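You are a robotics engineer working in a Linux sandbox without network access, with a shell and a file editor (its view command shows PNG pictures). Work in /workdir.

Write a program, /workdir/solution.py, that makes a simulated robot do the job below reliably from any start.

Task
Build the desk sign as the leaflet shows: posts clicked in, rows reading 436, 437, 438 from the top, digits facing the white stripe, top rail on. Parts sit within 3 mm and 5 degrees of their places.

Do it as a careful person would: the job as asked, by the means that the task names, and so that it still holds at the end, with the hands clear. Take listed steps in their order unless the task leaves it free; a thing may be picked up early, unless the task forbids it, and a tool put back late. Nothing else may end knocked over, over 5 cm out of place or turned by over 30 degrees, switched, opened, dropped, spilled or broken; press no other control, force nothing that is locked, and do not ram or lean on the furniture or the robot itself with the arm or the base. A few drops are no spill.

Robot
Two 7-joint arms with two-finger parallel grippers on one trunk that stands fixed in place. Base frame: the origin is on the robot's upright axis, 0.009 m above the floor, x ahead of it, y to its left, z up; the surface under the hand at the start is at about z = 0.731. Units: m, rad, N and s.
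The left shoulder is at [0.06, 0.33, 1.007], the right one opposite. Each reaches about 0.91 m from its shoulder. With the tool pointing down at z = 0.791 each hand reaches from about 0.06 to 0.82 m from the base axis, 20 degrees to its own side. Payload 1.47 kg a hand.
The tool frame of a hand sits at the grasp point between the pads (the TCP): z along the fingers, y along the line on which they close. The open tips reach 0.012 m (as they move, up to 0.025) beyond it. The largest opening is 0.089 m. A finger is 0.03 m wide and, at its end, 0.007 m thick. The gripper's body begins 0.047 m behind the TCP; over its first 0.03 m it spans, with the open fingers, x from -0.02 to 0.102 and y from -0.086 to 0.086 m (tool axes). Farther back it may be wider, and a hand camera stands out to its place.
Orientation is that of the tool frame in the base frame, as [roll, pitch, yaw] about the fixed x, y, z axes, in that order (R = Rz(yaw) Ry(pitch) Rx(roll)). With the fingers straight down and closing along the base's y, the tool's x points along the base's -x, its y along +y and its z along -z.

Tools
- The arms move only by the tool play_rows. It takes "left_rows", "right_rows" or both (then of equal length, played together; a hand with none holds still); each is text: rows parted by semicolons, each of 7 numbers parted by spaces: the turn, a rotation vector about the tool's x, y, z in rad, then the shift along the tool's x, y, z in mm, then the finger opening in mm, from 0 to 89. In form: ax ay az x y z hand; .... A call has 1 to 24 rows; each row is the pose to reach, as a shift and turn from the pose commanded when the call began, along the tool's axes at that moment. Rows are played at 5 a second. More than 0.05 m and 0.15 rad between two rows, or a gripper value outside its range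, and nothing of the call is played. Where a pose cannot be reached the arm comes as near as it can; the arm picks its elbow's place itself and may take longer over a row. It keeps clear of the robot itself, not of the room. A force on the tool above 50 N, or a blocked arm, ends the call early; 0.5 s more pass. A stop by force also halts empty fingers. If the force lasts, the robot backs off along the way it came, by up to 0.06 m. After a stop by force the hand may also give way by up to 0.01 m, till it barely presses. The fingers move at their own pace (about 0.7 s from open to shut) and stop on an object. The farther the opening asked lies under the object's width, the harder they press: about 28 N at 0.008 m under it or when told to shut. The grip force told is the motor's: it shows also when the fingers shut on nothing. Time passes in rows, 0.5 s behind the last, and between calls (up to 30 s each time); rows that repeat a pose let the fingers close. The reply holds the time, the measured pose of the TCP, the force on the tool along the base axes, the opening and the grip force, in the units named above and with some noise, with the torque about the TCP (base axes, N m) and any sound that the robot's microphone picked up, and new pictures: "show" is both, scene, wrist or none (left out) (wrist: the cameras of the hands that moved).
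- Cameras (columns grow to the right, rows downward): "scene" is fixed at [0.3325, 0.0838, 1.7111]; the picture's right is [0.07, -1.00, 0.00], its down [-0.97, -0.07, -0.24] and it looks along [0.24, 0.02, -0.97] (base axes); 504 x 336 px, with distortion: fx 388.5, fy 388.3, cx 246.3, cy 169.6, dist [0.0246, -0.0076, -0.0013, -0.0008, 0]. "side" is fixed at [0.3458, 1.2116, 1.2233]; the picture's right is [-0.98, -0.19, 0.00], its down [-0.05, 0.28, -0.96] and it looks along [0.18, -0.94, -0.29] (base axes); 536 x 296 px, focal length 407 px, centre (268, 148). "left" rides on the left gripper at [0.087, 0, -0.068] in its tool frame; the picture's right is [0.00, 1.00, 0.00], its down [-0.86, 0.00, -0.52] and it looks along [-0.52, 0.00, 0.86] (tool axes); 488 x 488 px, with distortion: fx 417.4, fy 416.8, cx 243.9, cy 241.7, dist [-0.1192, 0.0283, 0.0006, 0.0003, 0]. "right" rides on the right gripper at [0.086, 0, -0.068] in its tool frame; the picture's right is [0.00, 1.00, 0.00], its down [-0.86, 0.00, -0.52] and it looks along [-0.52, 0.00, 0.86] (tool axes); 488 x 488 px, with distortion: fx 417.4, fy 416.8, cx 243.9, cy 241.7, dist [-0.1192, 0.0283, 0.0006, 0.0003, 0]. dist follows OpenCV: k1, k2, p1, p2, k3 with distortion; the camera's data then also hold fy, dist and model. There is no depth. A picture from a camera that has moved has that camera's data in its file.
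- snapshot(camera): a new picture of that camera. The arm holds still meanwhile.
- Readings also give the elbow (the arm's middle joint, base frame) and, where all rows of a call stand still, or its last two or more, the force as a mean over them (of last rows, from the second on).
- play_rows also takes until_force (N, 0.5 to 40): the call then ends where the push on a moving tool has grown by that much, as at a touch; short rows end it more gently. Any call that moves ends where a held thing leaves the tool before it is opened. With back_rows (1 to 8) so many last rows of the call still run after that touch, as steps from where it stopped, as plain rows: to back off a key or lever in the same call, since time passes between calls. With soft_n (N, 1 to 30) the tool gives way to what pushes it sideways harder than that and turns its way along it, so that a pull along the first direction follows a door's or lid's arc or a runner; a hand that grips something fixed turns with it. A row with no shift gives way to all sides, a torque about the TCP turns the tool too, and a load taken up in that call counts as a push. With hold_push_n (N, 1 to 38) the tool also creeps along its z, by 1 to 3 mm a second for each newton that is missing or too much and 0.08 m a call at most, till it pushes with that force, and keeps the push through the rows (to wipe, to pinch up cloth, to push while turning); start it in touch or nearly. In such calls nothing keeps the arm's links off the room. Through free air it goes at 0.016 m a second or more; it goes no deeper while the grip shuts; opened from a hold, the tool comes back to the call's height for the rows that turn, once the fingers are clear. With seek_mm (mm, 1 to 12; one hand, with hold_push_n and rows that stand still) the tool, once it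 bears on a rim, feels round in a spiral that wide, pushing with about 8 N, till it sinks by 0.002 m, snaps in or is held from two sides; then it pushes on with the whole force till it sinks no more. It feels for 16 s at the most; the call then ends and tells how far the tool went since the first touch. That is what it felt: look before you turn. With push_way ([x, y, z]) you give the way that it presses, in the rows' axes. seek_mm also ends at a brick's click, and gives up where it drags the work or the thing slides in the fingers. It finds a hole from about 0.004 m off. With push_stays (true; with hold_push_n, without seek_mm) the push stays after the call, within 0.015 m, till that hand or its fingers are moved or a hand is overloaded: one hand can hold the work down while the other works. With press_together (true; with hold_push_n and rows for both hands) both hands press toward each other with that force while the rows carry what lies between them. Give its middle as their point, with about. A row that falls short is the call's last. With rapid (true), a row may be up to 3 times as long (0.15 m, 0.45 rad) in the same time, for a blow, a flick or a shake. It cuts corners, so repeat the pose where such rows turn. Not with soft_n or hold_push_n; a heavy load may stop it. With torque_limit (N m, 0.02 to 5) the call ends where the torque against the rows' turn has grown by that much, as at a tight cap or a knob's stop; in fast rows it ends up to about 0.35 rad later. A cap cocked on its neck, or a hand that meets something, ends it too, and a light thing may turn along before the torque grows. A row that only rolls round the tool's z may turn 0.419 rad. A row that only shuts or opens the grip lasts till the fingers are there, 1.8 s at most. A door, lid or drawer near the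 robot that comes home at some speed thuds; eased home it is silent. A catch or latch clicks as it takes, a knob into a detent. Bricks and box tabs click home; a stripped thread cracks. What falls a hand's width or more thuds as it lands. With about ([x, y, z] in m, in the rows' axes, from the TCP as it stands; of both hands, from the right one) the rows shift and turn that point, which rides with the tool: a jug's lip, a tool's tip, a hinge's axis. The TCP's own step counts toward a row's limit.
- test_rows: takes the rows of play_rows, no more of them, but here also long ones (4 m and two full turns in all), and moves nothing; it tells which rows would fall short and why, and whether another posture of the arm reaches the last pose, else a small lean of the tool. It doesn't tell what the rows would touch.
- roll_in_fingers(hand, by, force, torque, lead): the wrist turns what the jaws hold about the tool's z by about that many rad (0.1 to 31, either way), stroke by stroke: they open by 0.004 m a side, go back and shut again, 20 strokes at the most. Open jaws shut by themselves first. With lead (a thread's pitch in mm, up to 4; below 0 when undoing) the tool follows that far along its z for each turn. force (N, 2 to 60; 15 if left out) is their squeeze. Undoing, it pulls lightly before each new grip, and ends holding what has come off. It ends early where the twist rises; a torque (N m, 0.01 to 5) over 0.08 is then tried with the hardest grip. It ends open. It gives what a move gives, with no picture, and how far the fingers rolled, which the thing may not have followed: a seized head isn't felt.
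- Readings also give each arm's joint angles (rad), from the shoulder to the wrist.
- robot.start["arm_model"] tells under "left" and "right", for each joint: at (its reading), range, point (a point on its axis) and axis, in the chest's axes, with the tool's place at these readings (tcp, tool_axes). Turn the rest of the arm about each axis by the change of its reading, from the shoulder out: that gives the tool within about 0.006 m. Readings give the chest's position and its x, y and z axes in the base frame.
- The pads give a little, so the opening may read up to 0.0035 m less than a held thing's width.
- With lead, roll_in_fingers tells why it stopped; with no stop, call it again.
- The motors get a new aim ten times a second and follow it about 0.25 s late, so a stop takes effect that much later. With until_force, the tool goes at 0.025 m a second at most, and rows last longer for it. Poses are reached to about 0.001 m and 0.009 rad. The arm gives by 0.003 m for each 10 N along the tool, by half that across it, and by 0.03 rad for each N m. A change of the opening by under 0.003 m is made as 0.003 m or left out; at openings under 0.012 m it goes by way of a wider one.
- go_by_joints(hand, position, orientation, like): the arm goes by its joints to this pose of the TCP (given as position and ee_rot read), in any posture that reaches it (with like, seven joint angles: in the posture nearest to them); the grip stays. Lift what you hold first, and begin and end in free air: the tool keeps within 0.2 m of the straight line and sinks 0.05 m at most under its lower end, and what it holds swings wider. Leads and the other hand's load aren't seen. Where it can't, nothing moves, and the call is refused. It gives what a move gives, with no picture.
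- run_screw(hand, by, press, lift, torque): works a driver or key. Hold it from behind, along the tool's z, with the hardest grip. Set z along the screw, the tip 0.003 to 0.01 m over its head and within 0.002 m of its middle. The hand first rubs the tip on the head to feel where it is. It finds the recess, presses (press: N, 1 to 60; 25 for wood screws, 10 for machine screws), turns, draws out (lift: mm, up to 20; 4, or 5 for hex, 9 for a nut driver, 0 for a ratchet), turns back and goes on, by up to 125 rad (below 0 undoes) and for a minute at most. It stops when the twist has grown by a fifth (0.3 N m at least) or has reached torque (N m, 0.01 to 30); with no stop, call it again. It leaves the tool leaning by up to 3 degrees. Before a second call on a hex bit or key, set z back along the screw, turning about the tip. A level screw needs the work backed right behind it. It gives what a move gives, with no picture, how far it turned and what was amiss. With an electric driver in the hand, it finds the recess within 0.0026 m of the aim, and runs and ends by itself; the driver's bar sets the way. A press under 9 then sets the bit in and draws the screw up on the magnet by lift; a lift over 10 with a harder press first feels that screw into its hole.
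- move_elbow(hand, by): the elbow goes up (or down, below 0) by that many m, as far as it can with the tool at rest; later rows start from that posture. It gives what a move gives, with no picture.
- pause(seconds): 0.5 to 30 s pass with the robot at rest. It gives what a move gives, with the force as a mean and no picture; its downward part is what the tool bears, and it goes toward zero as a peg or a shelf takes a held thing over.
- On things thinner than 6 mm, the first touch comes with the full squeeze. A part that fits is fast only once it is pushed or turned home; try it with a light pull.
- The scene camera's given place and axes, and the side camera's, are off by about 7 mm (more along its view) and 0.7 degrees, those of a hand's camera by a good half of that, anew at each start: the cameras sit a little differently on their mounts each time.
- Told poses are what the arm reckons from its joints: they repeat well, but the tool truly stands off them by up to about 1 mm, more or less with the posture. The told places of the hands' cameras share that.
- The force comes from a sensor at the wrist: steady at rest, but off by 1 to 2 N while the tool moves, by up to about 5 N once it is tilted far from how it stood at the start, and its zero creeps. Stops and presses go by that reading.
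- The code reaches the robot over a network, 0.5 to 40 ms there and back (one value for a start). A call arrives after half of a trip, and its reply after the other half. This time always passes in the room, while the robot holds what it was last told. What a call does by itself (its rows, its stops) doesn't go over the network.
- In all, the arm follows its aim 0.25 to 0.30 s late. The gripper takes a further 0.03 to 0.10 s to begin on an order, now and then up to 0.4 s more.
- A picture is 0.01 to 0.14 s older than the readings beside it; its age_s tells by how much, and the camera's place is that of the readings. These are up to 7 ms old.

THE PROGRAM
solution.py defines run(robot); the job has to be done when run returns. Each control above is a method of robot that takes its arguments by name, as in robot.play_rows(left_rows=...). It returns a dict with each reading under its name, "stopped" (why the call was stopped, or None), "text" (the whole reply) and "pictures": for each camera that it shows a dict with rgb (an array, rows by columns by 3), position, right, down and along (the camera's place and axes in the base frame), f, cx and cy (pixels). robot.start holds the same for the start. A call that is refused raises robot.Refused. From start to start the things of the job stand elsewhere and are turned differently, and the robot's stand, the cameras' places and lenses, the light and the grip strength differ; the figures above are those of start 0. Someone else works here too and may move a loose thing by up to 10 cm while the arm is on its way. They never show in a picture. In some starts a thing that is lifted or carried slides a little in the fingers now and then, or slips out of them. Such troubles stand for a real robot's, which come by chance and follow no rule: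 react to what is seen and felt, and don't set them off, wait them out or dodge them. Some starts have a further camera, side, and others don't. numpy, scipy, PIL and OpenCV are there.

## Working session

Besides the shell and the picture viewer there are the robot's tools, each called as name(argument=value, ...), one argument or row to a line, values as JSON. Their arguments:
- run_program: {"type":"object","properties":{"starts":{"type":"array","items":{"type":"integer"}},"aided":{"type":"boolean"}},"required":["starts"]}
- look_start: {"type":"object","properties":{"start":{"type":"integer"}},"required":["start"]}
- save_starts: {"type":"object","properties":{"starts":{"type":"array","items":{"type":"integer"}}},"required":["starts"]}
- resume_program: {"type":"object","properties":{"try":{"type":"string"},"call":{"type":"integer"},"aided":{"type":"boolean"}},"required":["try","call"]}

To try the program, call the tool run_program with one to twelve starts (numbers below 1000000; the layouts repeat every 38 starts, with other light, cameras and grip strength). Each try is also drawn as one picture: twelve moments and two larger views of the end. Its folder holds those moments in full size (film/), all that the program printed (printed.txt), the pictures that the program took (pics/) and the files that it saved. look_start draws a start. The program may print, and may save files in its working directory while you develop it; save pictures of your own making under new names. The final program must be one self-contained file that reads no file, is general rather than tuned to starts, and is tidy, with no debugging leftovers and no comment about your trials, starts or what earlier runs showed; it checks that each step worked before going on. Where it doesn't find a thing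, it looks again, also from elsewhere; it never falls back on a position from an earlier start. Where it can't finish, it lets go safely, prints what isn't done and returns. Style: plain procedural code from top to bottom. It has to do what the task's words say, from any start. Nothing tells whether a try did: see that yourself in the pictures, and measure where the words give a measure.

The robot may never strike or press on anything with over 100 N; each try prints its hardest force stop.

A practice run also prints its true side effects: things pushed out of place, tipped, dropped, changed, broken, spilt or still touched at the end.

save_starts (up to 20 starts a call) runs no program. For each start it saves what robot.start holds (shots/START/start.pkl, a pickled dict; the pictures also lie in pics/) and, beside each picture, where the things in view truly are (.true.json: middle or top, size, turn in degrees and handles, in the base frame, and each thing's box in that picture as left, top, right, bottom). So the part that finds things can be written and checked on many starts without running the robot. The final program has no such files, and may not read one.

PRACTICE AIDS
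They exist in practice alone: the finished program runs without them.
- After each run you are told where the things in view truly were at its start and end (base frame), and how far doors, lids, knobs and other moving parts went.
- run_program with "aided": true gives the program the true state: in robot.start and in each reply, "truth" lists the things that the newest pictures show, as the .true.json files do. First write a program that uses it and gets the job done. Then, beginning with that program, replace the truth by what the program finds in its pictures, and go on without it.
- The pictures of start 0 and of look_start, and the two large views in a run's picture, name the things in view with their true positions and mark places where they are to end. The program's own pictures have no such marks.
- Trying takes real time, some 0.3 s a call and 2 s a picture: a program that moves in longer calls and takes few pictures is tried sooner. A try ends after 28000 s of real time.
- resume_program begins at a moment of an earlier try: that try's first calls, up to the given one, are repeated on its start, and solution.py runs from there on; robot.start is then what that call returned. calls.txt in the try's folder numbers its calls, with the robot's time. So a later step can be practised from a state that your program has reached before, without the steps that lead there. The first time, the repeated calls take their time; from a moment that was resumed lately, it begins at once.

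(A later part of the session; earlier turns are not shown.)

```bash
cd /workdir && cat src/k_work.py src/l_main.py z_dev.py
```

```text
# ---------------------------------------------------------------- the work

def close_in(hand, part, grasp, width):
    """From the stand-off to the grasp, feeling its way, and shuts the fingers on the part."""
    goal = part.pose @ grasp
    move(hand, goal @ frame(-0.015 * Z), 0.005, until_force=6)
    if not slide_to(hand, goal, goal[:3, 2], 4):
        short = (goal[:3, 3] - tool(hand)[:3, 3]) @ goal[:3, 2]
        move(hand, tool(hand) @ frame(-(0.03 if short > 0.003 else 0.003) * Z), 0.01)
        if short > 0.003:
            lose(part, "the fingers met something on the way to it")
    grip(hand, 0)
    if not -0.0045 < opening(hand) - width < 0.003:
        grip(hand, max(width, opening(hand)) + PLAY)
        move(hand, tool(hand) @ frame(-STANDOFF * Z), 0.01, until_force=10)
        lose(part, "the fingers did not close on it")
    in_hand = np.linalg.inv(tool(hand)) @ part.pose
    in_hand[1, 3] = np.linalg.inv(grasp)[1, 3]
    part.hand, part.in_hand, part.width, part.gripped, now.held = hand, in_hand, width, opening(hand), part


def slide_to(hand, goal, direction, limit):
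    """Lines up with the goal, then goes to it along the direction in short rows; tells whether it met nothing."""
    ahead = (goal[:3, 3] - tool(hand)[:3, 3]) @ direction
    return follow(hand, line(frame(-ahead * direction) @ goal, goal, int(abs(ahead) / 0.002) + 1), until_force=limit)


def let_go(hand, width):
    grip(hand, width + PLAY)
    move(hand, tool(hand) @ frame(-STANDOFF * Z), 0.005, until_force=10)


def pick(part):
    """Takes a part where it lies, after a last look from just above it, and lifts it."""
    options = rank_grasps(part, picking_costs(part))
    if not options:
        lose(part, "no hand can get at it")
    _, hand, grasp, width = options[0]
    park(OTHER[hand])
    now.gap[hand] = width + PLAY
    travel(hand, part.pose @ grasp @ frame(-STANDOFF * Z))
    fitted = fit([photo(hand)], part, part.pose, spread((2, 2, 0.5), (1, 1, 1.5)), 3).part
    if fitted.share < 0.45 or length(difference(fitted.pose, part.pose)[:3]) > 0.005:
        lose(part, "it is not where it was")
    part.pose = fitted.pose
    close_in(hand, part, grasp, width)
    if not move(hand, raised(tool(hand), 0.025), 0.005):
        raise Trouble("it does not lift")


def read_in_hand(tile):
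    """Shows the front of a held tile to the other hand's camera."""
    watcher = OTHER[tile.hand]
    poses, costs = in_the_air(tile)
    costs += 8 * (poses[:, :3, 0] @ unit(np.array([-0.4, SIDE[watcher], 0.4])))
    park(watcher)
    travel(tile.hand, poses[costs.argmin()] @ np.linalg.inv(tile.in_hand))
    front = -tile.pose[:3, 0]
    bearing, slope = np.degrees([np.arctan2(front[1], -front[0]), np.arccos(front[2])])
    measure(tile, [vantage(watcher, tile.pose[:3, 3], bearing, min(slope, 65), 0.2), photo(tile.hand)])
    if not tile.known:
        tile.in_hand = tile.in_hand @ turn(Z, 180)
        raise Trouble("its digit can't be read")


def hand_over(part):
    """Passes the held part to the other hand, in the air over the mat."""
    giver, taker, grips, held_by = part.hand, OTHER[part.hand], now.grips[part.kind], part.width
    fits = finger_gaps(grips.poses, grips.widths, placed(np.linalg.inv(part.in_hand), finger_room(held_by))) > 0.003
    poses, costs = in_the_air(part)
    meetings = []
    for total, _, grasp, width in rank_grasps(part, {taker: np.where(fits, 0, np.inf)})[:12]:
        together = total + costs + air_costs(part, taker, poses @ grasp, width)
        meetings += [(together[k], poses[k], grasp, width) for k in np.argsort(together)[:1] if together[k] < np.inf]
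    if not meetings:
        raise Trouble("the other hand can't take it over")
    _, pose, grasp, width = min(meetings, key=lambda meeting: meeting[0])
    park(taker)
    travel(giver, pose @ np.linalg.inv(part.in_hand))
    now.gap[taker] = width + PLAY
    travel(taker, part.pose @ grasp @ frame(-STANDOFF * Z))
    before = part.pose
    measure(part, [photo(taker), photo(giver)])
    if length(difference(part.pose, before) * [1, 1, 1, 0.04, 0.04, 0.04]) > 0.007:
        raise Trouble("it sits otherwise in the fingers than was planned")
    close_in(taker, part, grasp, width)
    let_go(giver, held_by)
    park(giver)


def best_release(part, reluctance=0.5):
    """The pose in which the held part is best let go, or None if its hand can't bring it there as it is held."""
    poses, costs = releases(part)[0], placing_costs(part, np.linalg.inv(part.in_hand)[None], [part.width])[part.hand][:, 0]
    return poses[np.argmin(costs + reluctance * length(difference(poses, part.pose)[:, 3:]))] if costs.min() < 20 else None


def insert(part):
    """Lines the held part up over its place under both hands' cameras, lets it in and lets go."""
    hand, watcher = part.hand, OTHER[part.hand]
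    over = lambda release, gap: raised(release, place(part)[2, 3] + entry(part) + gap - release[2, 3])
    park(watcher)
    travel(hand, over(best_release(part), 0.028) @ np.linalg.inv(part.in_hand))
    mouth = on_foot(*part.place[:2], {"post": 25, "tile": POST_SHOULDER - 15, "rail": part.place[2] - 15}[part.kind])[:3, 3]
    bearing = SIDE[watcher] * (15 + 40 * abs(tool(hand)[:3, 1] @ now.foot[:3, 1]))
    view = vantage(watcher, mouth, bearing, 60, 0.24, apply(part.pose, part.shape.edges[::6, 0]), part.pose[2, 3] - best_release(part)[2, 3])
    offset, misses = np.zeros(3), 0
    for _ in range(10):
        measure(part, [view or photo(watcher), photo(hand)])
        view, release = None, best_release(part, 5)
        error = None if release is None else difference(part.pose, over(release, 0.004))
        if release is None or length(error[3:]) > 0.5:
            raise Trouble("it sits otherwise in the fingers than was planned")
        if length(error[:3]) > 0.002 or length(error[3:]) > 0.015:
            if not move(hand, over(release, 0.004) @ np.linalg.inv(part.in_hand), 0.004, until_force=5):
                move(hand, raised(tool(hand), 0.01), 0.005)
            continue
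        tip = apply(part.pose, part.shape.middle) + (part.pose[:3, 2] * (POST_LOW - 57.5) * MM if part.kind == "post" else 0)
        shift = np.append((release[:3, 3] - tip)[:2], release[2, 3] - part.pose[2, 3] - 0.002 * (part.kind != "tile"))
        slide_to(hand, frame(shift + offset) @ tool(hand), -Z, 6)
        depth = place(part)[2, 3] + entry(part) - part.pose[2, 3]
        if depth > {"post": 0.008, "tile": 0.017, "rail": 0.003}[part.kind]:
            now.held = None
            let_go(hand, part.width)
            return [photo(watcher), photo(hand)]
        move(hand, raised(tool(hand), depth + 0.005), 0.004)
        misses += 1
        offset = spin(2.4 * misses * Z) @ X * 0.0006 * np.sqrt(misses - 1)
    raise Trouble("it does not go in")


def press(part, limit):
    """Pushes a part from above with shut finger tips till it clicks or takes the limit's force; tells how high it was left."""
    top = {"post": POST_TOP, "tile": TILE[2] / 2, "rail": RAIL[2] / 2}[part.kind] * MM * now.scale * Z
    start, end = apply(part.pose, top), apply(place(part), top)
    yaws, leans = np.array(list(itertools.product(range(0, 360, 30), (0, 8, 16, 22)))).T
    stances = frame(rotation=now.board[:3, :3]) @ turn(Z, yaws) @ turn(Y, 180 - leans) @ frame(-tip_depth(0) * Z)
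    costs = rate(frame(start + 0.003 * Z) @ stances, 0.0, scene_boxes(part))
    for hand in HANDS:
        costs[hand] += leans / 15 + 0.3 * length(difference(stances, tool(hand))[:, 3:]) + 2 * length(tool(hand)[:2, 3] - start[:2])
    hand = min(HANDS, key=lambda hand: costs[hand].min())
    if costs[hand].min() == np.inf:
        raise Trouble("no hand can press it")
    stance = stances[costs[hand].argmin()]
    poses, other = np.array([frame(end) @ stance, frame(start + 0.06 * Z) @ stance]), arm_boxes(OTHER[hand])
    if min(*clearance(placed(poses, hand_boxes(0)), other), *clearance(link_boxes(hand, postures(hand, poses)[0]), other)) < 0.03:
        park(OTHER[hand])
    now.gap[hand] = 0
    travel(hand, frame(start + 0.02 * Z) @ stance)
    grip(hand, 0)
    unloaded, pushed = force(hand), np.zeros(3)
    slide_to(hand, frame(end - 0.003 * Z + (start - end) * [1, 1, 0]) @ stance, -Z, 3)
    for _ in range(18):
        load = force(hand) - unloaded
        if now.clicked or load[2] > limit:
            break
        step = (((frame(end) @ stance)[:3, 3] - tool(hand)[:3, 3]) * 0.7 + load * 0.25 * MM).clip(-0.0015, 0.0015) * [1, 1, 0] - 0.003 * Z
        pushed += step
        if not play(hand, frame(step @ tool(hand)[:3, :3])[None]):
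            pushed[:] = 0
            break
    back = np.vstack([np.outer((0.25, 0.5, 0.75, 1), -pushed), np.outer((0.02, 0.04, 0.06), Z) - pushed])
    height = tool(hand)[2, 3] - (frame(end) @ stance)[2, 3]
    play(hand, frame(back @ tool(hand)[:3, :3]))
    return height


def height_over_place(part):
    return part.pose[2, 3] - place(part)[2, 3]


def stands_in_place(part):
    """Whether the part is known to be in its socket, in its grooves or on its pegs, home or not."""
    offset = difference(part.pose, place(part))
    return length(offset[:2]) < 0.002 and -0.003 < offset[2] < entry(part) and length(offset[3:]) < 0.15


def bring(part):
    """Takes a part from wherever it is to its place and lets go of it; returns views of it there."""
    if now.held is None:
        pick(part)
    if part.kind == "tile" and not part.known:
        read_in_hand(part)
    for _ in range(3):
        if best_release(part) is not None:
            now.clicked = False
            return insert(part)
        hand_over(part)
    raise Trouble("no grasp suits its place")


def settle(part):
    """Gets a part that stands in its place all the way home, and checks that."""
    if part.kind == "tile" and height_over_place(part) < 0.0025:
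        return
    if part.kind == "tile" or not now.clicked:
        now.clicked = False
        felt = press(part, {"post": (38, 43), "tile": (8, 12), "rail": (15, 38)}[part.kind][part.pressed > 0])
        part.pressed += 1
        last = part.pose
        if not seen_in_place(part, [photo(name) for name in HANDS]) and not seen_in_place(part, front_views(part)):
            part.pose = last
            lose(part, "it left its place under the push")
    if height_over_place(part) > 0.0025 or (part.kind == "post" and not now.clicked):
        raise Trouble("it has not gone home")


def stand_back():
    """Parks both hands, so that the next go starts afresh; tells whether that worked."""
    parked = True
    for hand in HANDS:
        try:
            park(hand)
        except Trouble as trouble:
            print("standing back: %s" % trouble)
            parked = False
    return parked


def install(part, spot, name):
    """Gets one part to its place, whatever state it is in, and looks again after each trouble."""
    part.place, part.troubles, part.pressed, now.clicked = spot, 0, 0, False
    while part.troubles < 9:
        try:
            if now.held is None and part.pose is None:
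                find(part)
            if now.held is not None or not stands_in_place(part):
                views = bring(part)
                last = part.pose
                if not seen_in_place(part, views) and not seen_in_place(part, front_views(part)):
                    part.pose = last
                    lose(part, "it is not in its place after all")
            if spot[2] >= 0:                            # part of the sign, not just laid on the mat
                settle(part)
                part.pose, part.seated = place(part), True
            return
        except Trouble as trouble:
            print("%s: %s" % (name, trouble))
            part.troubles += 1
            stand_back()
    raise Trouble("%s is not in" % name)


def make_plan(rail):
    """The leaflet's steps: a part, its place on the board, and a name."""
    plan = [(parts_of("post")[k], (0, SOCKETS[k], 0), "post %d" % (k + 1)) for k in (1, 0, 2, 3)]
    unused = parts_of("tile")
    for row, digits in enumerate(ROWS):
        for column, digit in enumerate(digits):
            spot = (0, SOCKETS[column] - 25, (row + 0.5) * TILE[2])
            fitting = [tile for tile in unused if tile.digit == digit]
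            tile = min(fitting, key=lambda tile: length(tile.pose[:3, 3] - board_point(*spot))) if fitting else add_part("tile", digit=digit)
            unused = [other for other in unused if other is not tile]
            plan.append((tile, spot, "the %s of %s" % (digit, digits)))
    return plan + [(rail, (0, 0, POST_SHOULDER + RAIL[2] / 2), "the top rail")]


def rail_shut_in(plan):
    """Whether the sign, once it stands, would keep the hands from the rail."""
    rail, poses = plan[-1][0], [part.pose for part, _, _ in plan]
    for part, spot, _ in plan[:-1]:
        part.pose = on_foot(*spot)
    rail.place = plan[-1][1]
    options = rank_grasps(rail, picking_costs(rail))
    for (part, _, _), pose in zip(plan, poses):
        part.pose = pose
    return not options or options[0][0] > HAND_OVER


def begin(robot):
    now.robot, now.readings, now.clicked = robot, robot.start, False
    now.board, now.table, now.parts, now.held = None, 0.731, [], None
    now.random, now.counter = np.random.default_rng(0), itertools.count()
    now.gap, now.mount = {hand: OPEN for hand in HANDS}, {hand: np.eye(4) for hand in HANDS}
    now.white, now.mat_light = {}, {}
    now.camera = {hand: np.linalg.inv(tool(hand)) @ camera_pose(robot.start["pictures"][hand]) for hand in HANDS}
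    for hand in HANDS:
        go_home(hand)


def persist(name, action, *arguments):
    """Has a few goes at something that may not work out at once."""
    for _ in range(3):
        try:
            return action(*arguments)
        except Trouble as trouble:
            print("%s: %s" % (name, trouble))
    raise Trouble("%s did not work out" % name)


def put_down(part):
    """Lays the held part on the mat, where that is freest."""
    spots = apply(now.board, np.array(list(itertools.product((-130, -100, -70), range(-90, 91, 30), [MAT]))) * MM * now.scale)
    points = apply(part.pose, part.shape.hull[:, 0])
    poses = frame(spots - np.append(points[:, :2].mean(0), points[:, 2].min()) + 0.02 * Z) @ tool(part.hand)
    gaps = clearance(placed(poses, carried_boxes(part.hand)), scene_boxes(part))
    travel(part.hand, poses[np.argmax(gaps + 0.05 * postures(part.hand, poses)[1].clip(-1, 0.2))])
    slide_to(part.hand, raised(tool(part.hand), -0.025), -Z, 3)
    now.held = None
    let_go(part.hand, part.width)


def withdraw():
    """Lets go of what is still held and takes both hands clear of the work."""
    steps = [("putting a part down", put_down, now.held)] * (now.held is not None)
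    for step in steps + [("taking the %s hand clear" % hand, park, hand) for hand in HANDS]:
        try:
            persist(*step)
        except Trouble as trouble:
            print("%s." % trouble)


def run(robot):
    begin(robot)
    plan = []
    try:
        views = persist("finding the work", survey)
        rail = add_part("rail")
        plan = make_plan(rail)
        persist("finding the rail", find, rail, views)
        if rail_shut_in(plan):
            install(rail, (-100, 0, MAT + RAIL[2] / 2), "the rail, out of the way")
        for step in plan:
            install(*step)
        print("The sign is built.")
    except Trouble as trouble:
        print("Giving up: %s." % trouble)
        print("Not done: %s." % (", ".join(name for part, _, name in plan if not part.seated) or "the whole sign"))
    withdraw()


# ---------------------------------------------------------------- development only
import pickle, time, os, traceback, copy
np.set_printoptions(precision=1, suppress=True, linewidth=220)
DEV = SimpleNamespace(log=open("log.txt", "w"), n=0, truth={}, calls=0, depth=0)
def say(*a):
    print("%6.1f c%d" % (now.readings["t"], DEV.calls), " " * DEV.depth, *a, file=DEV.log, flush=True)
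def ov(pose):
    """board-frame position (mm) and rotation vector (deg)"""
    d = difference(np.linalg.inv(now.board) @ pose, np.eye(4))
    return np.r_[d[:3] * 1000, np.degrees(d[3:])]
def dump(tag, **extra):
    DEV.n += 1
    state = {k: v for k, v in vars(now).items() if k not in ("robot", "counter", "grips", "readings")}
    state["readings"] = {k: v for k, v in now.readings.items() if k != "pictures"}
    def pack(v):
        d = dict(vars(v)); d["image"] = v.png; d.pop("png"); return d
    if "views" in extra: extra["views"] = [pack(v) for v in extra["views"]]
    pickle.dump(dict(state=state, truth=DEV.truth, start={k: v for k, v in now.robot.start.items() if k != "pictures"}, **extra), open("d%03d_%s.pkl" % (DEV.n, tag), "wb"))
    return "d%03d" % DEV.n
def truth_of(part):
    if part.pose is None: return ""
    word = part.kind if part.kind != "tile" else dict(zip("2345678", "two three four five six seven eight".split())).get(part.digit, "tile") + " tile"
    c = apply(part.pose, part.shape.middle)
    T = [t for t in DEV.truth.values() if word in t["name"]]
    if not T: return ""
    t = min(T, key=lambda t: length(t["centre"] - c))
    return "est-true %s tilt %s" % ((c - t["centre"]) * 1000, t["tilt"])
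_note = note
def note(reply):
    DEV.calls += 1; DEV.fresh = False
    extra = [l[:110] for l in reply["text"].split("\n") if not l.startswith(("left_", "right_", "chest", "t:", "stops so", "truth", "picture", "left joints", "right joints")) and l.strip()]
    now.readings = reply
    if extra: say("reply", extra, *[force(h) for h in HANDS])
    return _note(reply)
_photo = photo
def photo(name):
    robot = now.robot
    reply = robot.snapshot(camera=name); DEV.calls += 1
    if not getattr(DEV, "fresh", False): DEV.truth = {}
    DEV.fresh = True
    DEV.truth.update({(t["name"], tuple(t["centre"])): t for t in reply.get("truth") or []})
    now.robot = SimpleNamespace(start=robot.start, snapshot=lambda camera: reply)
    view = _photo(name); now.robot = robot
    view.png = cv2.imencode(".png", reply["pictures"][name]["rgb"])[1].tobytes()
    return view
def traced(name, before=None, after=None):
    inner = globals()[name]
    def outer(*a, **k):
        t0 = time.process_time(); pre = before(*a, **k) if before else ""
        if pre is not None: say(">" + name, pre)
        DEV.depth += 1
        try: r = inner(*a, **k)
        except Trouble as e:
            say("!" + name, e); raise
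        finally: DEV.depth -= 1
        if after: say("<" + name, after(r, *a, **k), "cpu %.1f" % (time.process_time() - t0))
        return r
    globals()[name] = outer
_fit = fit
def fit(*a, **k):
    DEV.fits = getattr(DEV, "fits", [])[-12:] + [_fit(*a, **k)]
    return DEV.fits[-1]
def _pre_measure(part, views):
    DEV.before = part.pose; DEV.fits = []; DEV.tag = dump("measure", views=views, part=now.parts.index(part))
def _post_measure(r, part, views):
    d = difference(np.linalg.inv(tool(part.hand)) @ part.pose, np.linalg.inv(tool(part.hand)) @ DEV.before)
    return "%s moved %s at %s fits %s %s" % (DEV.tag, np.r_[d[:3] * 1000, np.degrees(d[3:])], ov(part.pose), [(round(f.gains[0]), round(float(f.shares[0]), 2), round(float(f.board_share), 2)) for f in DEV.fits], truth_of(part))
traced("measure", _pre_measure, _post_measure)
traced("install", lambda part, spot, name: "==== " + name, lambda r, part, spot, name: truth_of(part))
traced("survey", None, lambda r: "%s board %s scale %.3f mounts %s digits %s leaflet %s" % (dump("survey", views=r), now.board[:3, 3] * 1000, now.scale, [difference(now.mount[h], np.eye(4)) * 1000 for h in HANDS], [t.digit for t in parts_of("tile")], [l.pose is not None and ov(l.pose) for l in parts_of("leaflet")]))
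traced("calibrate", lambda views, start: None, lambda r, views, start: (100 * DEV.fits[-1].found[:, 0] / DEV.fits[-1].seen[:, 0]).round())
traced("rank_grasps", lambda *a: None, lambda r, part, taking: [(round(float(c), 1), h, (g[:3, 3] * 1000).round(), g[:3, 2].round(2).tolist(), g[:3, 0].round(2).tolist()) for c, h, g, w in r[:1]])
traced("close_in", lambda hand, part, grasp, width: "%s look %s %s %s" % (hand, DEV.fits[-1].shares * 100, ov(part.pose), truth_of(part)), lambda r, hand, part, g, width: "width %.1f of %.1f" % (part.gripped * 1000, width * 1000))
traced("slide_to", lambda *a: None, lambda r, hand, goal, d, l: "%s left %s F %s" % (r, difference(goal, tool(hand)) * 1000, force(hand)))
traced("search", lambda part, views, seeds=None: dump("search", views=views, part=now.parts.index(part), seeds=seeds), lambda r, *a: [(round(m), round(float(s), 2), ov(p).round()) for m, s, p in r[:3]])
traced("seen_in_place", lambda part, views: dump("seen", views=views, part=now.parts.index(part)) and None, lambda r, part, views: "d%03d %s %s %s %s" % (DEV.n, r, part.pose is not None and ov(part.pose), part.kind != "tile" and DEV.fits[-1].shares * 100, truth_of(part)))
traced("find", lambda part, *a: part.kind, lambda r, part, *a: "%s known %s %s" % (ov(part.pose), part.known, truth_of(part)))
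traced("press", lambda part, limit: "", lambda r, *a: "clicked %s felt %.1f" % (now.clicked, r * 1000))
for _n in ("hand_over", "read_in_hand", "sight_board"): traced(_n, lambda *a: "")
_play = play
def play(hand, steps, gap=None, **k):
    r = _play(hand, steps, gap, **k)
    if len(steps) == 1 and gap is None and not k: say("step", hand, ov(tool(hand))[:3], force(hand))
    return r
_run = run
def run(robot):
    try: _run(robot)
    except Exception:
        traceback.print_exc(); traceback.print_exc(file=DEV.log); dump("crash")
    say("end"); print("t", now.readings["t"], "calls", DEV.calls)
_route = route
def route(hand, goal, posture):
    r = _route(hand, goal, posture)
    if r is None: say("no route", hand, goal[:3,3]*1000, dump("route", hand=hand, goal=goal, posture=posture))
    return r
traced("bring", lambda part: None)
traced("settle", lambda part: None)
```

```bash
cd /workdir && cat dev.py ed.py lg.sh && ls runs | tail -40 && grep -h "close_in" runs/017_*/log.txt | grep look | awk '{print $6,$7}' | tr -d '[]' | awk '{print int($1)}' | sort -n | uniq -c | head -30
```

```text
import glob,pickle,time,sys
for f in sorted(glob.glob('/workdir/src/[a-y]_*.py')): exec(compile(open(f).read(),f,'exec'))
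np.set_printoptions(precision=2,suppress=True,linewidth=200)
def load_survey(d):
    D=pickle.load(open(d+'/shots.pkl','rb'))
    now.robot=SimpleNamespace(start=D['start']); now.readings=D['start']; now.held=None; now.parts=[]; now.white={}; now.mat_light={}
    now.random, now.counter = np.random.default_rng(0), itertools.count(); now.gap={h:OPEN for h in HANDS}
    now.mount={h:np.eye(4) for h in HANDS}; now.camera=D['camera']; now.table=0.731
    V=[]
    for s in D['shots']:
        v=SimpleNamespace(**s); v.image=cv2.GaussianBlur(v.rgb.astype(np.float32),(0,0),0.6); V.append(v)
    return D,V
def load(path):
    D=pickle.load(open(glob.glob(path+'*.pkl')[0],'rb')); vars(now).update(D['state']); now.robot=SimpleNamespace(start=D['start']); now.counter=itertools.count(100)
    if 'foot' not in D['state']: now.foot=now.board
    build_shapes()
    for p in now.parts: p.shape=now.shapes[p.kind]
    V=[]
    for s in D.get('views',[]):
        v=SimpleNamespace(**s); v.rgb=cv2.imdecode(np.frombuffer(v.image,np.uint8),1); v.image=cv2.GaussianBlur(v.rgb.astype(np.float32),(0,0),0.6); V.append(v)
    return D,V,(now.parts[D['part']] if 'part' in D else None)
def ov(pose):
    d = difference(np.linalg.inv(now.board) @ pose, np.eye(4))
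    return np.r_[d[:3] * 1000, np.degrees(d[3:])]
def overlay(view,bodies,zoom=2,crop=None,occl=True):
    im=cv2.resize((255*(view.image.clip(0,255)/255.)**0.7).astype(np.uint8)[...,::-1],None,fx=zoom,fy=zoom,interpolation=cv2.INTER_CUBIC)
    if bodies: solids=joined([placed(p,s.boxes) for s,p in bodies])
    for shape,pose in bodies:
        pts,px,n,t,u=outline(view,shape.edges,pose)
        if occl: u&=~(hidden(view.pose[:3,3],pts,solids,-0.0003)|hidden(view.pose[:3,3],pts,view.arms,0.001))
        if not u.any(): continue
        off,st=find_edges(view,px[u],n[u],t[u],0.8)
        for p,o,s_ in zip(px[u],off,st):
            cv2.circle(im,tuple(np.round(((p+0.5)*zoom-0.5)*16).astype(int)),int(16*max(0.8,zoom/3)),(0,255,0) if abs(o)<1.3 and s_>0.4 else (0,0,255),-1,cv2.LINE_AA,4)
    if crop is not None: im=im[crop[1]*zoom:crop[3]*zoom,crop[0]*zoom:crop[2]*zoom]
    return im[::-1,::-1].copy() if view.name in HANDS else im
def sheet(ims,n,name='v/a.png'):
    h=max(i.shape[0] for i in ims); w=max(i.shape[1] for i in ims)
    ims=[cv2.copyMakeBorder(i,0,h-i.shape[0],0,w-i.shape[1],0) for i in ims]
    while len(ims)%n: ims.append(ims[0]*0)
    cv2.imwrite('/workdir/'+name,np.vstack([np.hstack(ims[i:i+n]) for i in range(0,len(ims),n)]))
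def all_bodies(): return [(now.shapes['board'],now.board),(now.shapes['foot'],now.foot)]+[(p.shape,p.pose) for p in now.parts if p.pose is not None]
def prep(d):
    D,V=load_survey(d)
    tag=lambda *t:[v for v in V if v.tag in t]
    far,near,racks=tag('first'),tag('cal1','cal2','cal3'),[V[3],V[2],V[9],V[8]]
    for v in far+near: v.spot=spot_foot(v)
    stock_board(*guess_board(far)); calibrate(far,4); print('far',difference(now.board,D['board'])*1000,now.scale/D['scale'])
    find_leaflet(add_part("leaflet"), far); print(ov(now.parts[-1].pose))
    spotted=far+near
    for v in spotted: v.pose=v.told@now.mount[v.name]
    stock_board(*guess_board(spotted)); calibrate(spotted,4)
    for v in racks: v.pose=v.told@now.mount[v.name]
    calibrate(spotted+racks,3); print('all',difference(now.board,D['board'])*1000,now.scale/D['scale'])
    print([[(a,round(float(b),2)) for a,b,c in [max((read_face(t,t.pose,v) for v in racks),key=lambda r:r[1])]][0] for t in parts_of('tile')])
    read_racks(racks); find_leaflet(add_part("leaflet"), far+racks[1::2]); print(ov(now.parts[-1].pose)); build_grips()
    return D,far+racks[1::2]
def sub(p,a,b,n=1):
    p='/workdir/'+p; s=open(p).read(); assert s.count(a)==n,(p,a,s.count(a)); open(p,'w').write(s.replace(a,b))
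#!/bin/sh
# lg.sh run from to
sed -n "/==== $2/,/==== ${3:-zzz}/p" /workdir/runs/$1/log.txt | grep -v "  step" | grep -v "changed by as much as was asked; the" | sed 's/array//g' | cut -c1-${4:-230}
011_start12
011_start25
011_start8
012_start38
013_start38
014_start38
015_start0
015_start12
015_start17
015_start22
015_start38
015_start8
016_start0
016_start12
016_start17
016_start22
016_start38
016_start8
017_start0
017_start1
017_start10
017_start11
017_start13
017_start2
017_start3
017_start4
017_start5
017_start6
017_start7
017_start9
018_start2
019_start2
020_start14
020_start15
020_start16
020_start18
020_start19
020_start20
020_start25
020_start33
      1 58
      2 65
      1 66
      1 68
      2 69
      6 71
      3 72
      4 73
      1 74
      3 75
      5 76
      3 77
      4 78
      2 79
      5 80
      4 81
      8 82
      6 83
      6 84
      3 85
      4 86
      3 87
      6 88
      8 89
      4 90
      4 91
      7 92
      7 93
      3 94
      4 95
```

```bash
cd /workdir && cat runs/017_start3/printed.txt | head -30; grep -n "not where it was" -B6 -A6 runs/017_start3/log.txt | cut -c1-260 | head -60
```

```text
post 2: it is not where it was
post 2: it is not to be seen
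post 2: it is not to be seen
Giving up: post 2 is not in.
Not done: post 2, post 1, post 3, post 4, the 4 of 438, the 3 of 438, the 8 of 438, the 4 of 437, the 3 of 437, the 7 of 437, the 4 of 436, the 3 of 436, the 6 of 436, the top rail.
t 530.5 calls 167
10- 147.8 c45   >search d003
11- 147.8 c45   <search [(89, 0.91, array([ -91., -260.,  -14.,    4., -180.,   -0.])), (50, 0.67, array([ -90., -261.,  -14.,   -4.,  177.,    2.])), (19, 0.47, array([ -90., -260.,  -10.,   -1.,   63.,    2.]))] cpu 1.5
12- 147.8 c45  <find [ -90.8 -260.5  -14.3    3.9 -179.7   -0.1] known False est-true [ 0.2  0.9 -0.8] tilt 0 cpu 8.0
13- 147.8 c45  <rank_grasps [(3.1, 'left', array([  0.,   6., -22.]), [0.0, -0.26, 0.97], [0.0, -0.97, -0.26])] cpu 1.7
14- 147.8 c45  >install ==== post 2
15- 147.8 c45    <rank_grasps [(1.3, 'left', array([ 0.,  0., 87.]), [0.0, -0.0, -1.0], [0.0, -1.0, 0.0])] cpu 0.4
16: 167.1 c50    !bring it is not where it was
17- 171.2 c51   >find post
18- 178.0 c55    >search d004
19- 178.0 c55    <search [(-29, 0.41, array([  11.,  333.,  -31., -113.,  -26.,  113.])), (-29, 0.42, array([-110.,  333.,  -31.,   21.,   88.,   20.])), (-32, 0.54, array([  19.,  334.,  -36., -119.,  -15.,  120.]))] cpu 3.3
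20- 214.2 c67    >search d005
21- 214.2 c67    <search [(8, 0.46, array([ -59.,  331.,  -24.,  126.,   -1., -128.])), (7, 0.45, array([ -59.,  331.,  -24.,  126.,   -3., -127.])), (-7, 0.26, array([ -71., -334.,  -25.,   71.,   68.,   71.]))] cpu 7.4
22- 238.8 c73    >search d006
```

```bash
cd /workdir && sed -n 44,53p runs/017_start3/calls.txt | cut -c1-160; ls runs/017_start3/pics | head -50 | tr '\n' ' '; ls runs/017_start3
```

```text
44 147.8 s play_rows
45 147.9 s snapshot
46 157.0 s play_rows
47 161.6 s play_rows
48 163.0 s go_by_joints
49 167.1 s play_rows
50 167.2 s snapshot
51 171.2 s play_rows
52 174.4 s play_rows
53 174.4 s snapshot
000_left.json 000_left.png 000_right.json 000_right.png 000_scene.json 000_scene.png 000_side.json 000_side.png 004_scene.json 004_scene.png 006_left.json 006_left.png 011_right.json 011_right.png 015_left.json 015_left.png 018_left.json 018_left.png 022_left.json 022_left.png 025_left.json 025_left.png 027_left.json 027_left.png 036_right.json 036_right.png 039_right.json 039_right.png 043_right.json 043_right.png 050_right.json 050_right.png 053_right.json 053_right.png 058_right.json 058_right.png 062_right.json 062_right.png 069_left.json 069_left.png 072_left.json 072_left.png 075_left.json 075_left.png 077_left.json 077_left.png 081_left.json 081_left.png 087_right.json 087_right.png calls.txt
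d001_survey.pkl
d002_search.pkl
d003_search.pkl
d004_search.pkl
d005_search.pkl
d006_search.pkl
d007_search.pkl
d008_search.pkl
d009_search.pkl
d010_search.pkl
d011_search.pkl
d012_search.pkl
d013_search.pkl
d014_search.pkl
d015_search.pkl
d016_search.pkl
d017_search.pkl
film
film.png
log.txt
pics
printed.txt
solution.py
```

```bash
cd /workdir && cat runs/017_start3/pics/050_right.json | head -c 600; echo; cat runs/017_start3/pics/043_right.json | head -c 600; echo; grep -n snapshot runs/017_start3/calls.txt | head -30 | tr '\n' ';'; sed -n 1,10p runs/017_start3/log.txt | cut -c1-400
```

```text
{"position": [0.3906, -0.1087, 0.9297], "right": [-0.002, 1.0, -0.0025], "down": [0.6165, 0.0032, 0.7873], "along": [0.7873, 0.0, -0.6165], "f": 417.4, "cx": 243.9, "cy": 241.7, "fy": 416.8, "dist": [-0.1192, 0.0283, 0.0006, 0.0003, 0], "model": "radial", "age_s": 0.029}
{"position": [0.5416, -0.0828, 0.9376], "right": [-0.7657, 0.6431, -0.0051], "down": [0.4112, 0.4957, 0.765], "along": [0.4945, 0.5837, -0.644], "f": 417.4, "cx": 243.9, "cy": 241.7, "fy": 416.8, "dist": [-0.1192, 0.0283, 0.0006, 0.0003, 0], "model": "radial", "age_s": 0.035}
3:3 7.3 s snapshot;5:5 12.3 s snapshot;8:8 21.1 s snapshot;11:11 32.9 s snapshot;13:13 39.5 s snapshot;16:16 50.4 s snapshot;18:18 54.0 s snapshot;20:20 58.0 s snapshot;26:26 79.4 s snapshot;28:28 86.0 s snapshot;31:31 96.7 s snapshot;36:36 116.4 s snapshot;38:38 121.9 s snapshot;42:42 138.1 s snapshot;45:45 147.9 s snapshot;50:50 167.2 s snapshot;53:53 174.4 s snapshot;55:55 178.1 s snapshot;57:57 186.2 s snapshot;60:60 195.8 s snapshot;65:65 210.2 s snapshot;67:67 214.2 s snapshot;70:70 228.3 s snapshot;73:73 238.8 s snapshot;75:75 245.0 s snapshot;77:77 248.3 s snapshot;82:82 265.2 s snapshot;84:84 267.5 s snapshot;86:86 279.2 s snapshot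;89:89 289.1 s snapshot;   7.2 c2  >survey 
   7.2 c2   >sight_board 
  25.6 c9   <calibrate [87. 90.] cpu 0.1
 127.1 c40   <calibrate [87. 90. 89. 97. 98. 97. 97. 97.] cpu 0.2
 127.1 c40   <calibrate [87. 90. 90. 96. 98. 97. 96. 97. 88. 89. 90. 91.] cpu 0.3
 127.1 c40  <survey d001 board [688.1  92.7 780.6] scale 1.011 mounts [array([-1.8,  2.8,  1.3,  4.9, -2.9,  3.2]), array([-0.9, -1.7,  6.4, -3.2, -1.5, -3.6])] digits ['2', '4', '3', '3', '8', '3', '6', '4', '5', '7', '4'] leaflet [array([ 91.2, -15.1, -31.3,   0.7,  30. ,  -2.6])] cpu 18.2
 127.1 c40  >find rail
 127.1 c40   >search d002
 127.1 c40   <search [(48, 0.87, array([ -91., -260.,  -15.,    0.,    0.,    3.])), (15, 0.5, array([ -90., -261.,  -10.,    3., -119.,    1.])), (-9, 0.68, array([ -90., -261.,  -16.,   11.,    2.,    5.]))] cpu 5.4
 147.8 c45   >search d003
```

```bash
cd /workdir && cat z_res0.py z_res.py; cat z_drop.py; tail -40 runs/019_start2/log.txt | cut -c1-200
```

```text
import glob
class Proxy:
    def __init__(self, robot, start): self.r, self.start = robot, start
    def __getattr__(self, k): return getattr(self.r, k)
def restore(robot, path):
    D = pickle.load(open(glob.glob("/workdir/" + path + "*.pkl")[0], "rb")); vars(now).update(D["state"])
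    now.robot, now.counter = Proxy(robot, D["start"]), itertools.count(100)
    now.readings = robot.pause(seconds=0.5); build_grips()
    return now.parts[D["part"]] if "part" in D else None

import glob
class Proxy:
    def __init__(self, robot, start): self.r, self.start = robot, start
    def __getattr__(self, k): return getattr(self.r, k)
def restore(robot, path):
    D = pickle.load(open(glob.glob("/workdir/" + path + "*.pkl")[0], "rb")); vars(now).update(D["state"])
    now.robot, now.counter = Proxy(robot, D["start"]), itertools.count(100)
    now.readings = robot.pause(seconds=0.5); build_grips()
    return now.parts[D["part"]] if "part" in D else None
def run(robot):
    part = restore(robot, "runs/017_start2/d018"); part.pose = raised(place(part), 0.0015)
    hand = "left"; top = POST_TOP * MM * now.scale * Z
    start = apply(part.pose, top)
    yaws, leans = np.array(list(itertools.product(range(0, 360, 15), (22, -22)))).T
    stances = frame(rotation=now.board[:3, :3]) @ turn(Z, yaws) @ turn(X, leans) @ turn(Y, 180) @ frame(-tip_depth(0.003) * Z)
    costs = rate(frame(start + 0.003 * Z) @ stances, 0.0, scene_boxes(part))[hand]
    k = costs.argmin(); stance = stances[k]; print(yaws[k], leans[k], costs[k])
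    park("right")
    now.gap[hand] = 0.003
    travel(hand, frame(start + 0.02 * Z) @ stance); grip(hand, 0.003)
    def pic(tag):
        v = photo("right"); cv2.imwrite(tag + ".png", v.image[::-1, ::-1, ::-1])
    vantage("right", start, -35, 68, 0.2)
    def rep(tag): print(tag, now.readings["t"], ov(tool(hand) @ frame(tip_depth(0.003) * Z))[:3], force(hand), opening(hand), now.clicked, now.readings["stopped"])
    rep("over"); pic("a")
    slide_to(hand, frame(start - 0.005 * Z) @ stance, -Z, 3); rep("touch")
    for n in (10, 20, 30, 38, 38):
        play(hand, np.tile(np.eye(4), (10, 1, 1)), hold_push_n=n, push_way=(-Z @ tool(hand)[:3, :3]).tolist()); rep(n); pic("b%d" % n)
        print([l[:200] for l in now.readings["text"].split("\n") if not l.startswith(("left_", "right_", "chest", "t:", "truth", "picture")) and l.strip()])
    play(hand, frame(np.outer((0.01, 0.02), Z) @ tool(hand)[:3, :3])); rep("up"); pic("c")
    print(ov(fit([photo("right"), photo("left")]).board))

def word(part): return part.kind if part.kind != 'tile' else dict(zip("2345678", "two three four five six seven eight".split()))[part.digit] + ' tile'
def drop(part, spot, rnd, gone):
    part.place = spot
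    pick(part)
    hand = part.hand; park(OTHER[hand])
    release = best_release(part)
    goal = raised(release, place(part)[2, 3] + entry(part) + 0.028 - release[2, 3]) @ np.linalg.inv(part.in_hand)
    rows = np.concatenate(route(hand, goal, postures(hand, goal[None])[0][0]))
    follow(hand, rows[:max(1, int(len(rows) * rnd.uniform(0.15, 1)))])
    now.held = None; part.last, part.pose, part.strayed = apply(part.pose, part.shape.middle), None, True
    grip(hand, part.width + 0.004); now.robot.pause(seconds=1.5); park(hand)
    below = np.append(part.last[:2], board_point(0, 0, MAT)[2])
    views, truth = [], {}
    for sight in [(below, 0, 25, 0.36), (below, 85, 20, 0.36)]:
        views.append(look(*sight)); truth.update(DEV.truth)
    known = np.array([apply(p.pose, p.shape.middle) for p in now.parts if p.pose is not None] + gone)
    T = [t for t in truth.values() if word(part) in t['name'] and min(length(known - t['centre'])) > 0.008]
    if T:
        c = np.array(T[0]['centre']); gone.append(c)
        for b in (-10, 75): views.append(look(c, b, 35, 0.2 if part.kind == "tile" else 0.24, c + rnd.normal(size=(30, 3)) * [0.01, 0.01, 0.001]))
    say("DROP", part.kind, dump("drop", views=views, part=now.parts.index(part), T=T), T)
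def run(robot):
    begin(robot)
    rnd = np.random.default_rng(int(robot.start["left_position"][0] * 1e5))
    views = survey(); rail = add_part("rail"); plan = make_plan(rail); find(rail, views)
    gone, count = [], dict(post=0, tile=0, rail=0)
    lost = rnd.choice(4, rnd.integers(1, 3), replace=False)
    for k, (part, spot, name) in enumerate(plan):
        try:
            if part.kind == "post": want = k not in lost
            elif part.kind == "tile":
                want = sum(p.seated and abs(p.place[1] - spot[1]) < 30 for p in parts_of("post")) == 2 and (k < 7 or plan[k - 3][0].seated) and k < 10 and rnd.random() < 0.7
            else: want = False
            if want: install(part, spot, name)
            elif count[part.kind] < 3 and (part.kind != "tile" or k > 6):
                count[part.kind] += 1; drop(part, spot, rnd, gone)
        except Exception as e:
            say("EXC", name, repr(e)); now.held = None; stand_back()
 462.6 c10   reply ['stopped in row 13 (left hand): the force on the tool changed by as much as was asked; the commanded pose now l'] [-0.8  0.1  0.5] [ 0.4 -0.7  1.2]
 462.6 c10  <slide_to False left [-0.4  0.2 -4.  -1.8 -2.5  5.2] F [-0.8  0.1  0.5] cpu 0.0
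 470.3 c15  reply ['heard: snap'] [-9.3  3.7 31.1] [ 0.2 -0.5  1.3]
 473.4 c17  reply ['stopped in row 10 (left hand): the arm was blocked; the commanded pose is now the measured one'] [-4.1  0.2  2.8] [ 0.1 -0.4  1.1]
 476.4 c19  reply ['stopped in row 10 (left hand): the arm was blocked; the commanded pose is now the measured one'] [-3.7  0.3  2.5] [ 0.5 -0.5  1.1]
 477.3 c21  reply ['stopped in row 2 (left hand): the held thing left the tool; the commanded pose is now the measured one'] [-0.8  0.2  0. ] [ 0.3 -0.6  1.3]
```

```bash
cd /workdir && cat runs/019_start2/printed.txt | cut -c1-250 | head -30; grep -h -A22 ">press" runs/017_start9/log.txt | grep -E "step|press|snap" | cut -c1-120 | head -40
```

```text
90 -22 0.46839598810729
over 459.1 [ -0.2 -80.2 158.6] [-0.6  0.1 -0.2] 0.0037 False None
[ WARN:0@21.165] global loadsave.cpp:1063 imwrite_ Unsupported depth image for selected encoder is fallbacked to CV_8U.
touch 462.6 [  0.3 -80.1 137.8] [-0.8  0.1  0.5] 0.0037 False stopped in row 13 (left hand): the force on the tool changed by as much as was asked; the commanded pose now lies on the row's line, as far along as the tool got
10 465.2 [  1.7 -81.  136.8] [-0.5  0.5  9.7] 0.0041 False None
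["left joints allow a turn about the tool's z of: [2.443, -4.363]"]
20 467.7 [  3.6 -82.9 136.2] [ 0.  -0.1 19.4] 0.0048 False None
["left joints allow a turn about the tool's z of: [2.443, -4.363]"]
30 470.3 [  2.5 -82.3 137. ] [-9.3  3.7 31.1] 0.0 True None
["left joints allow a turn about the tool's z of: [2.443, -4.363]", 'heard: snap']
38 473.4 [  4.3 -82.9 137.8] [-4.1  0.2  2.8] 0.0 True stopped in row 10 (left hand): the arm was blocked; the commanded pose is now the measured one
["left joints allow a turn about the tool's z of: [2.443, -4.363]", 'stops so far: 1', 'stopped in row 10 (left hand): the arm was blocked; the commanded pose is now the measured one']
38 476.4 [ 11.9 -83.5 138.7] [-3.7  0.3  2.5] 0.0 True stopped in row 10 (left hand): the arm was blocked; the commanded pose is now the measured one
["left joints allow a turn about the tool's z of: [2.443, -4.363]", 'stops so far: 2', 'stopped in row 10 (left hand): the arm was blocked; the commanded pose is now the measured one']
up 477.3 [ 13.4 -83.2 158.3] [-0.8  0.2  0. ] 0.0041 True stopped in row 2 (left hand): the held thing left the tool; the commanded pose is now the measured one
[ 0.1 -0.1 -0.   0.   0.   0.2]
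 174.4 c63    >press 
 181.4 c67     step left [ -0.3  25.1 156. ] [0.  0.4 4.7]
 182.2 c68     step left [  1.   25.8 155.8] [-0.1 -0.2  8. ]
 182.9 c69     step left [  0.5  25.1 155.7] [-0.4  0.  11.9]
 183.7 c70     step left [  0.9  25.3 155.6] [-0.2  0.1 15.3]
 184.4 c71     reply ['heard: snap'] [ 0.  -0.3 16.8] [-0.1  0.1  0.2]
 184.4 c71     step left [  0.2  25.9 154.7] [ 0.  -0.3 16.8]
 186.4 c72    <press clicked True felt -0.8 cpu 0.2
 210.0 c84    step right [-125.3   52.    88.9] [-0.5 -0.2  0.2]
 221.7 c94    >press 
 228.3 c98     step left [  0.1  76.7 156.1] [-0.1  0.1  4.6]
 229.1 c99     step left [  0.8  76.2 155.9] [-0.1  0.1  8.4]
 229.9 c100     step left [  0.7  75.7 155.8] [ 0.   0.  11.8]
 230.7 c101     step left [  1.3  76.7 155.7] [ 0.2 -0.1 14.3]
 231.4 c102     reply ['heard: snap'] [-1.2 -0.1 17.4] [-0.2  0.1  0.5]
 231.4 c102     step left [  0.2  76.3 154.8] [-1.2 -0.1 17.4]
 233.4 c103    <press clicked True felt -0.7 cpu 0.2
 236.3 c106    step right [-143.3   36.6  106.4] [-0.1  0.1  0.6]
 258.2 c115    step left [  10.2 -147.5  162.1] [ 0. -1. -1.]
 282.4 c128    >press 
 292.8 c132     step left [ -1.5 -23.  155.9] [ 0.1 -0.3  3.8]
 293.6 c133     step left [ -1.2 -22.1 155.7] [ 0.1 -0.4  7.5]
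 294.3 c134     step left [ -0.5 -23.  155.5] [-0.1  0.  11. ]
 295.1 c135     step left [ -1.3 -21.9 155.3] [ 0.1  0.1 14.7]
 295.8 c136     step left [ -1.6 -22.2 155.3] [ 0.  0. 17.]
 296.6 c137     step left [ -0.8 -22.5 155.2] [-0.1 -0.4 20.3]
 297.4 c138     reply ['heard: snap'] [-1.9  0.4 23. ] [-0.2  0.2  0. ]
 297.4 c138     step left [ -1.4 -21.9 154.3] [-1.9  0.4 23. ]
 299.5 c139    <press clicked True felt -0.9 cpu 0.3
 349.2 c164    >press 
 365.4 c170     step left [ -1.5 -73.9 155.7] [ 0.5 -0.4  3.5]
 366.1 c171     step left [ -0.9 -73.1 155.5] [ 0.3 -0.4  6.5]
 366.9 c172     step left [ -0.9 -73.6 155.3] [ 0.4 -0.4 10. ]
 367.7 c173     step left [ -0.7 -73.9 155.4] [ 0.2 -0.4 12.1]
 368.5 c174     step left [ -0.7 -73.9 155.4] [ 0.  -0.5 14.6]
 369.2 c175     step left [ -0.7 -73.4 155.3] [ 0.1 -0.4 17.7]
 370.0 c176     step left [ -1.9 -73.8 155.1] [ 0.1 -0.2 20.7]
 370.8 c177     reply ['heard: snap'] [-1.2  0.1 23.1] [0.  0.1 0. ]
 370.8 c177     step left [ -1.3 -73.9 154. ] [-1.2  0.1 23.1]
 372.9 c178    <press clicked True felt -1.2 cpu 0.5
```

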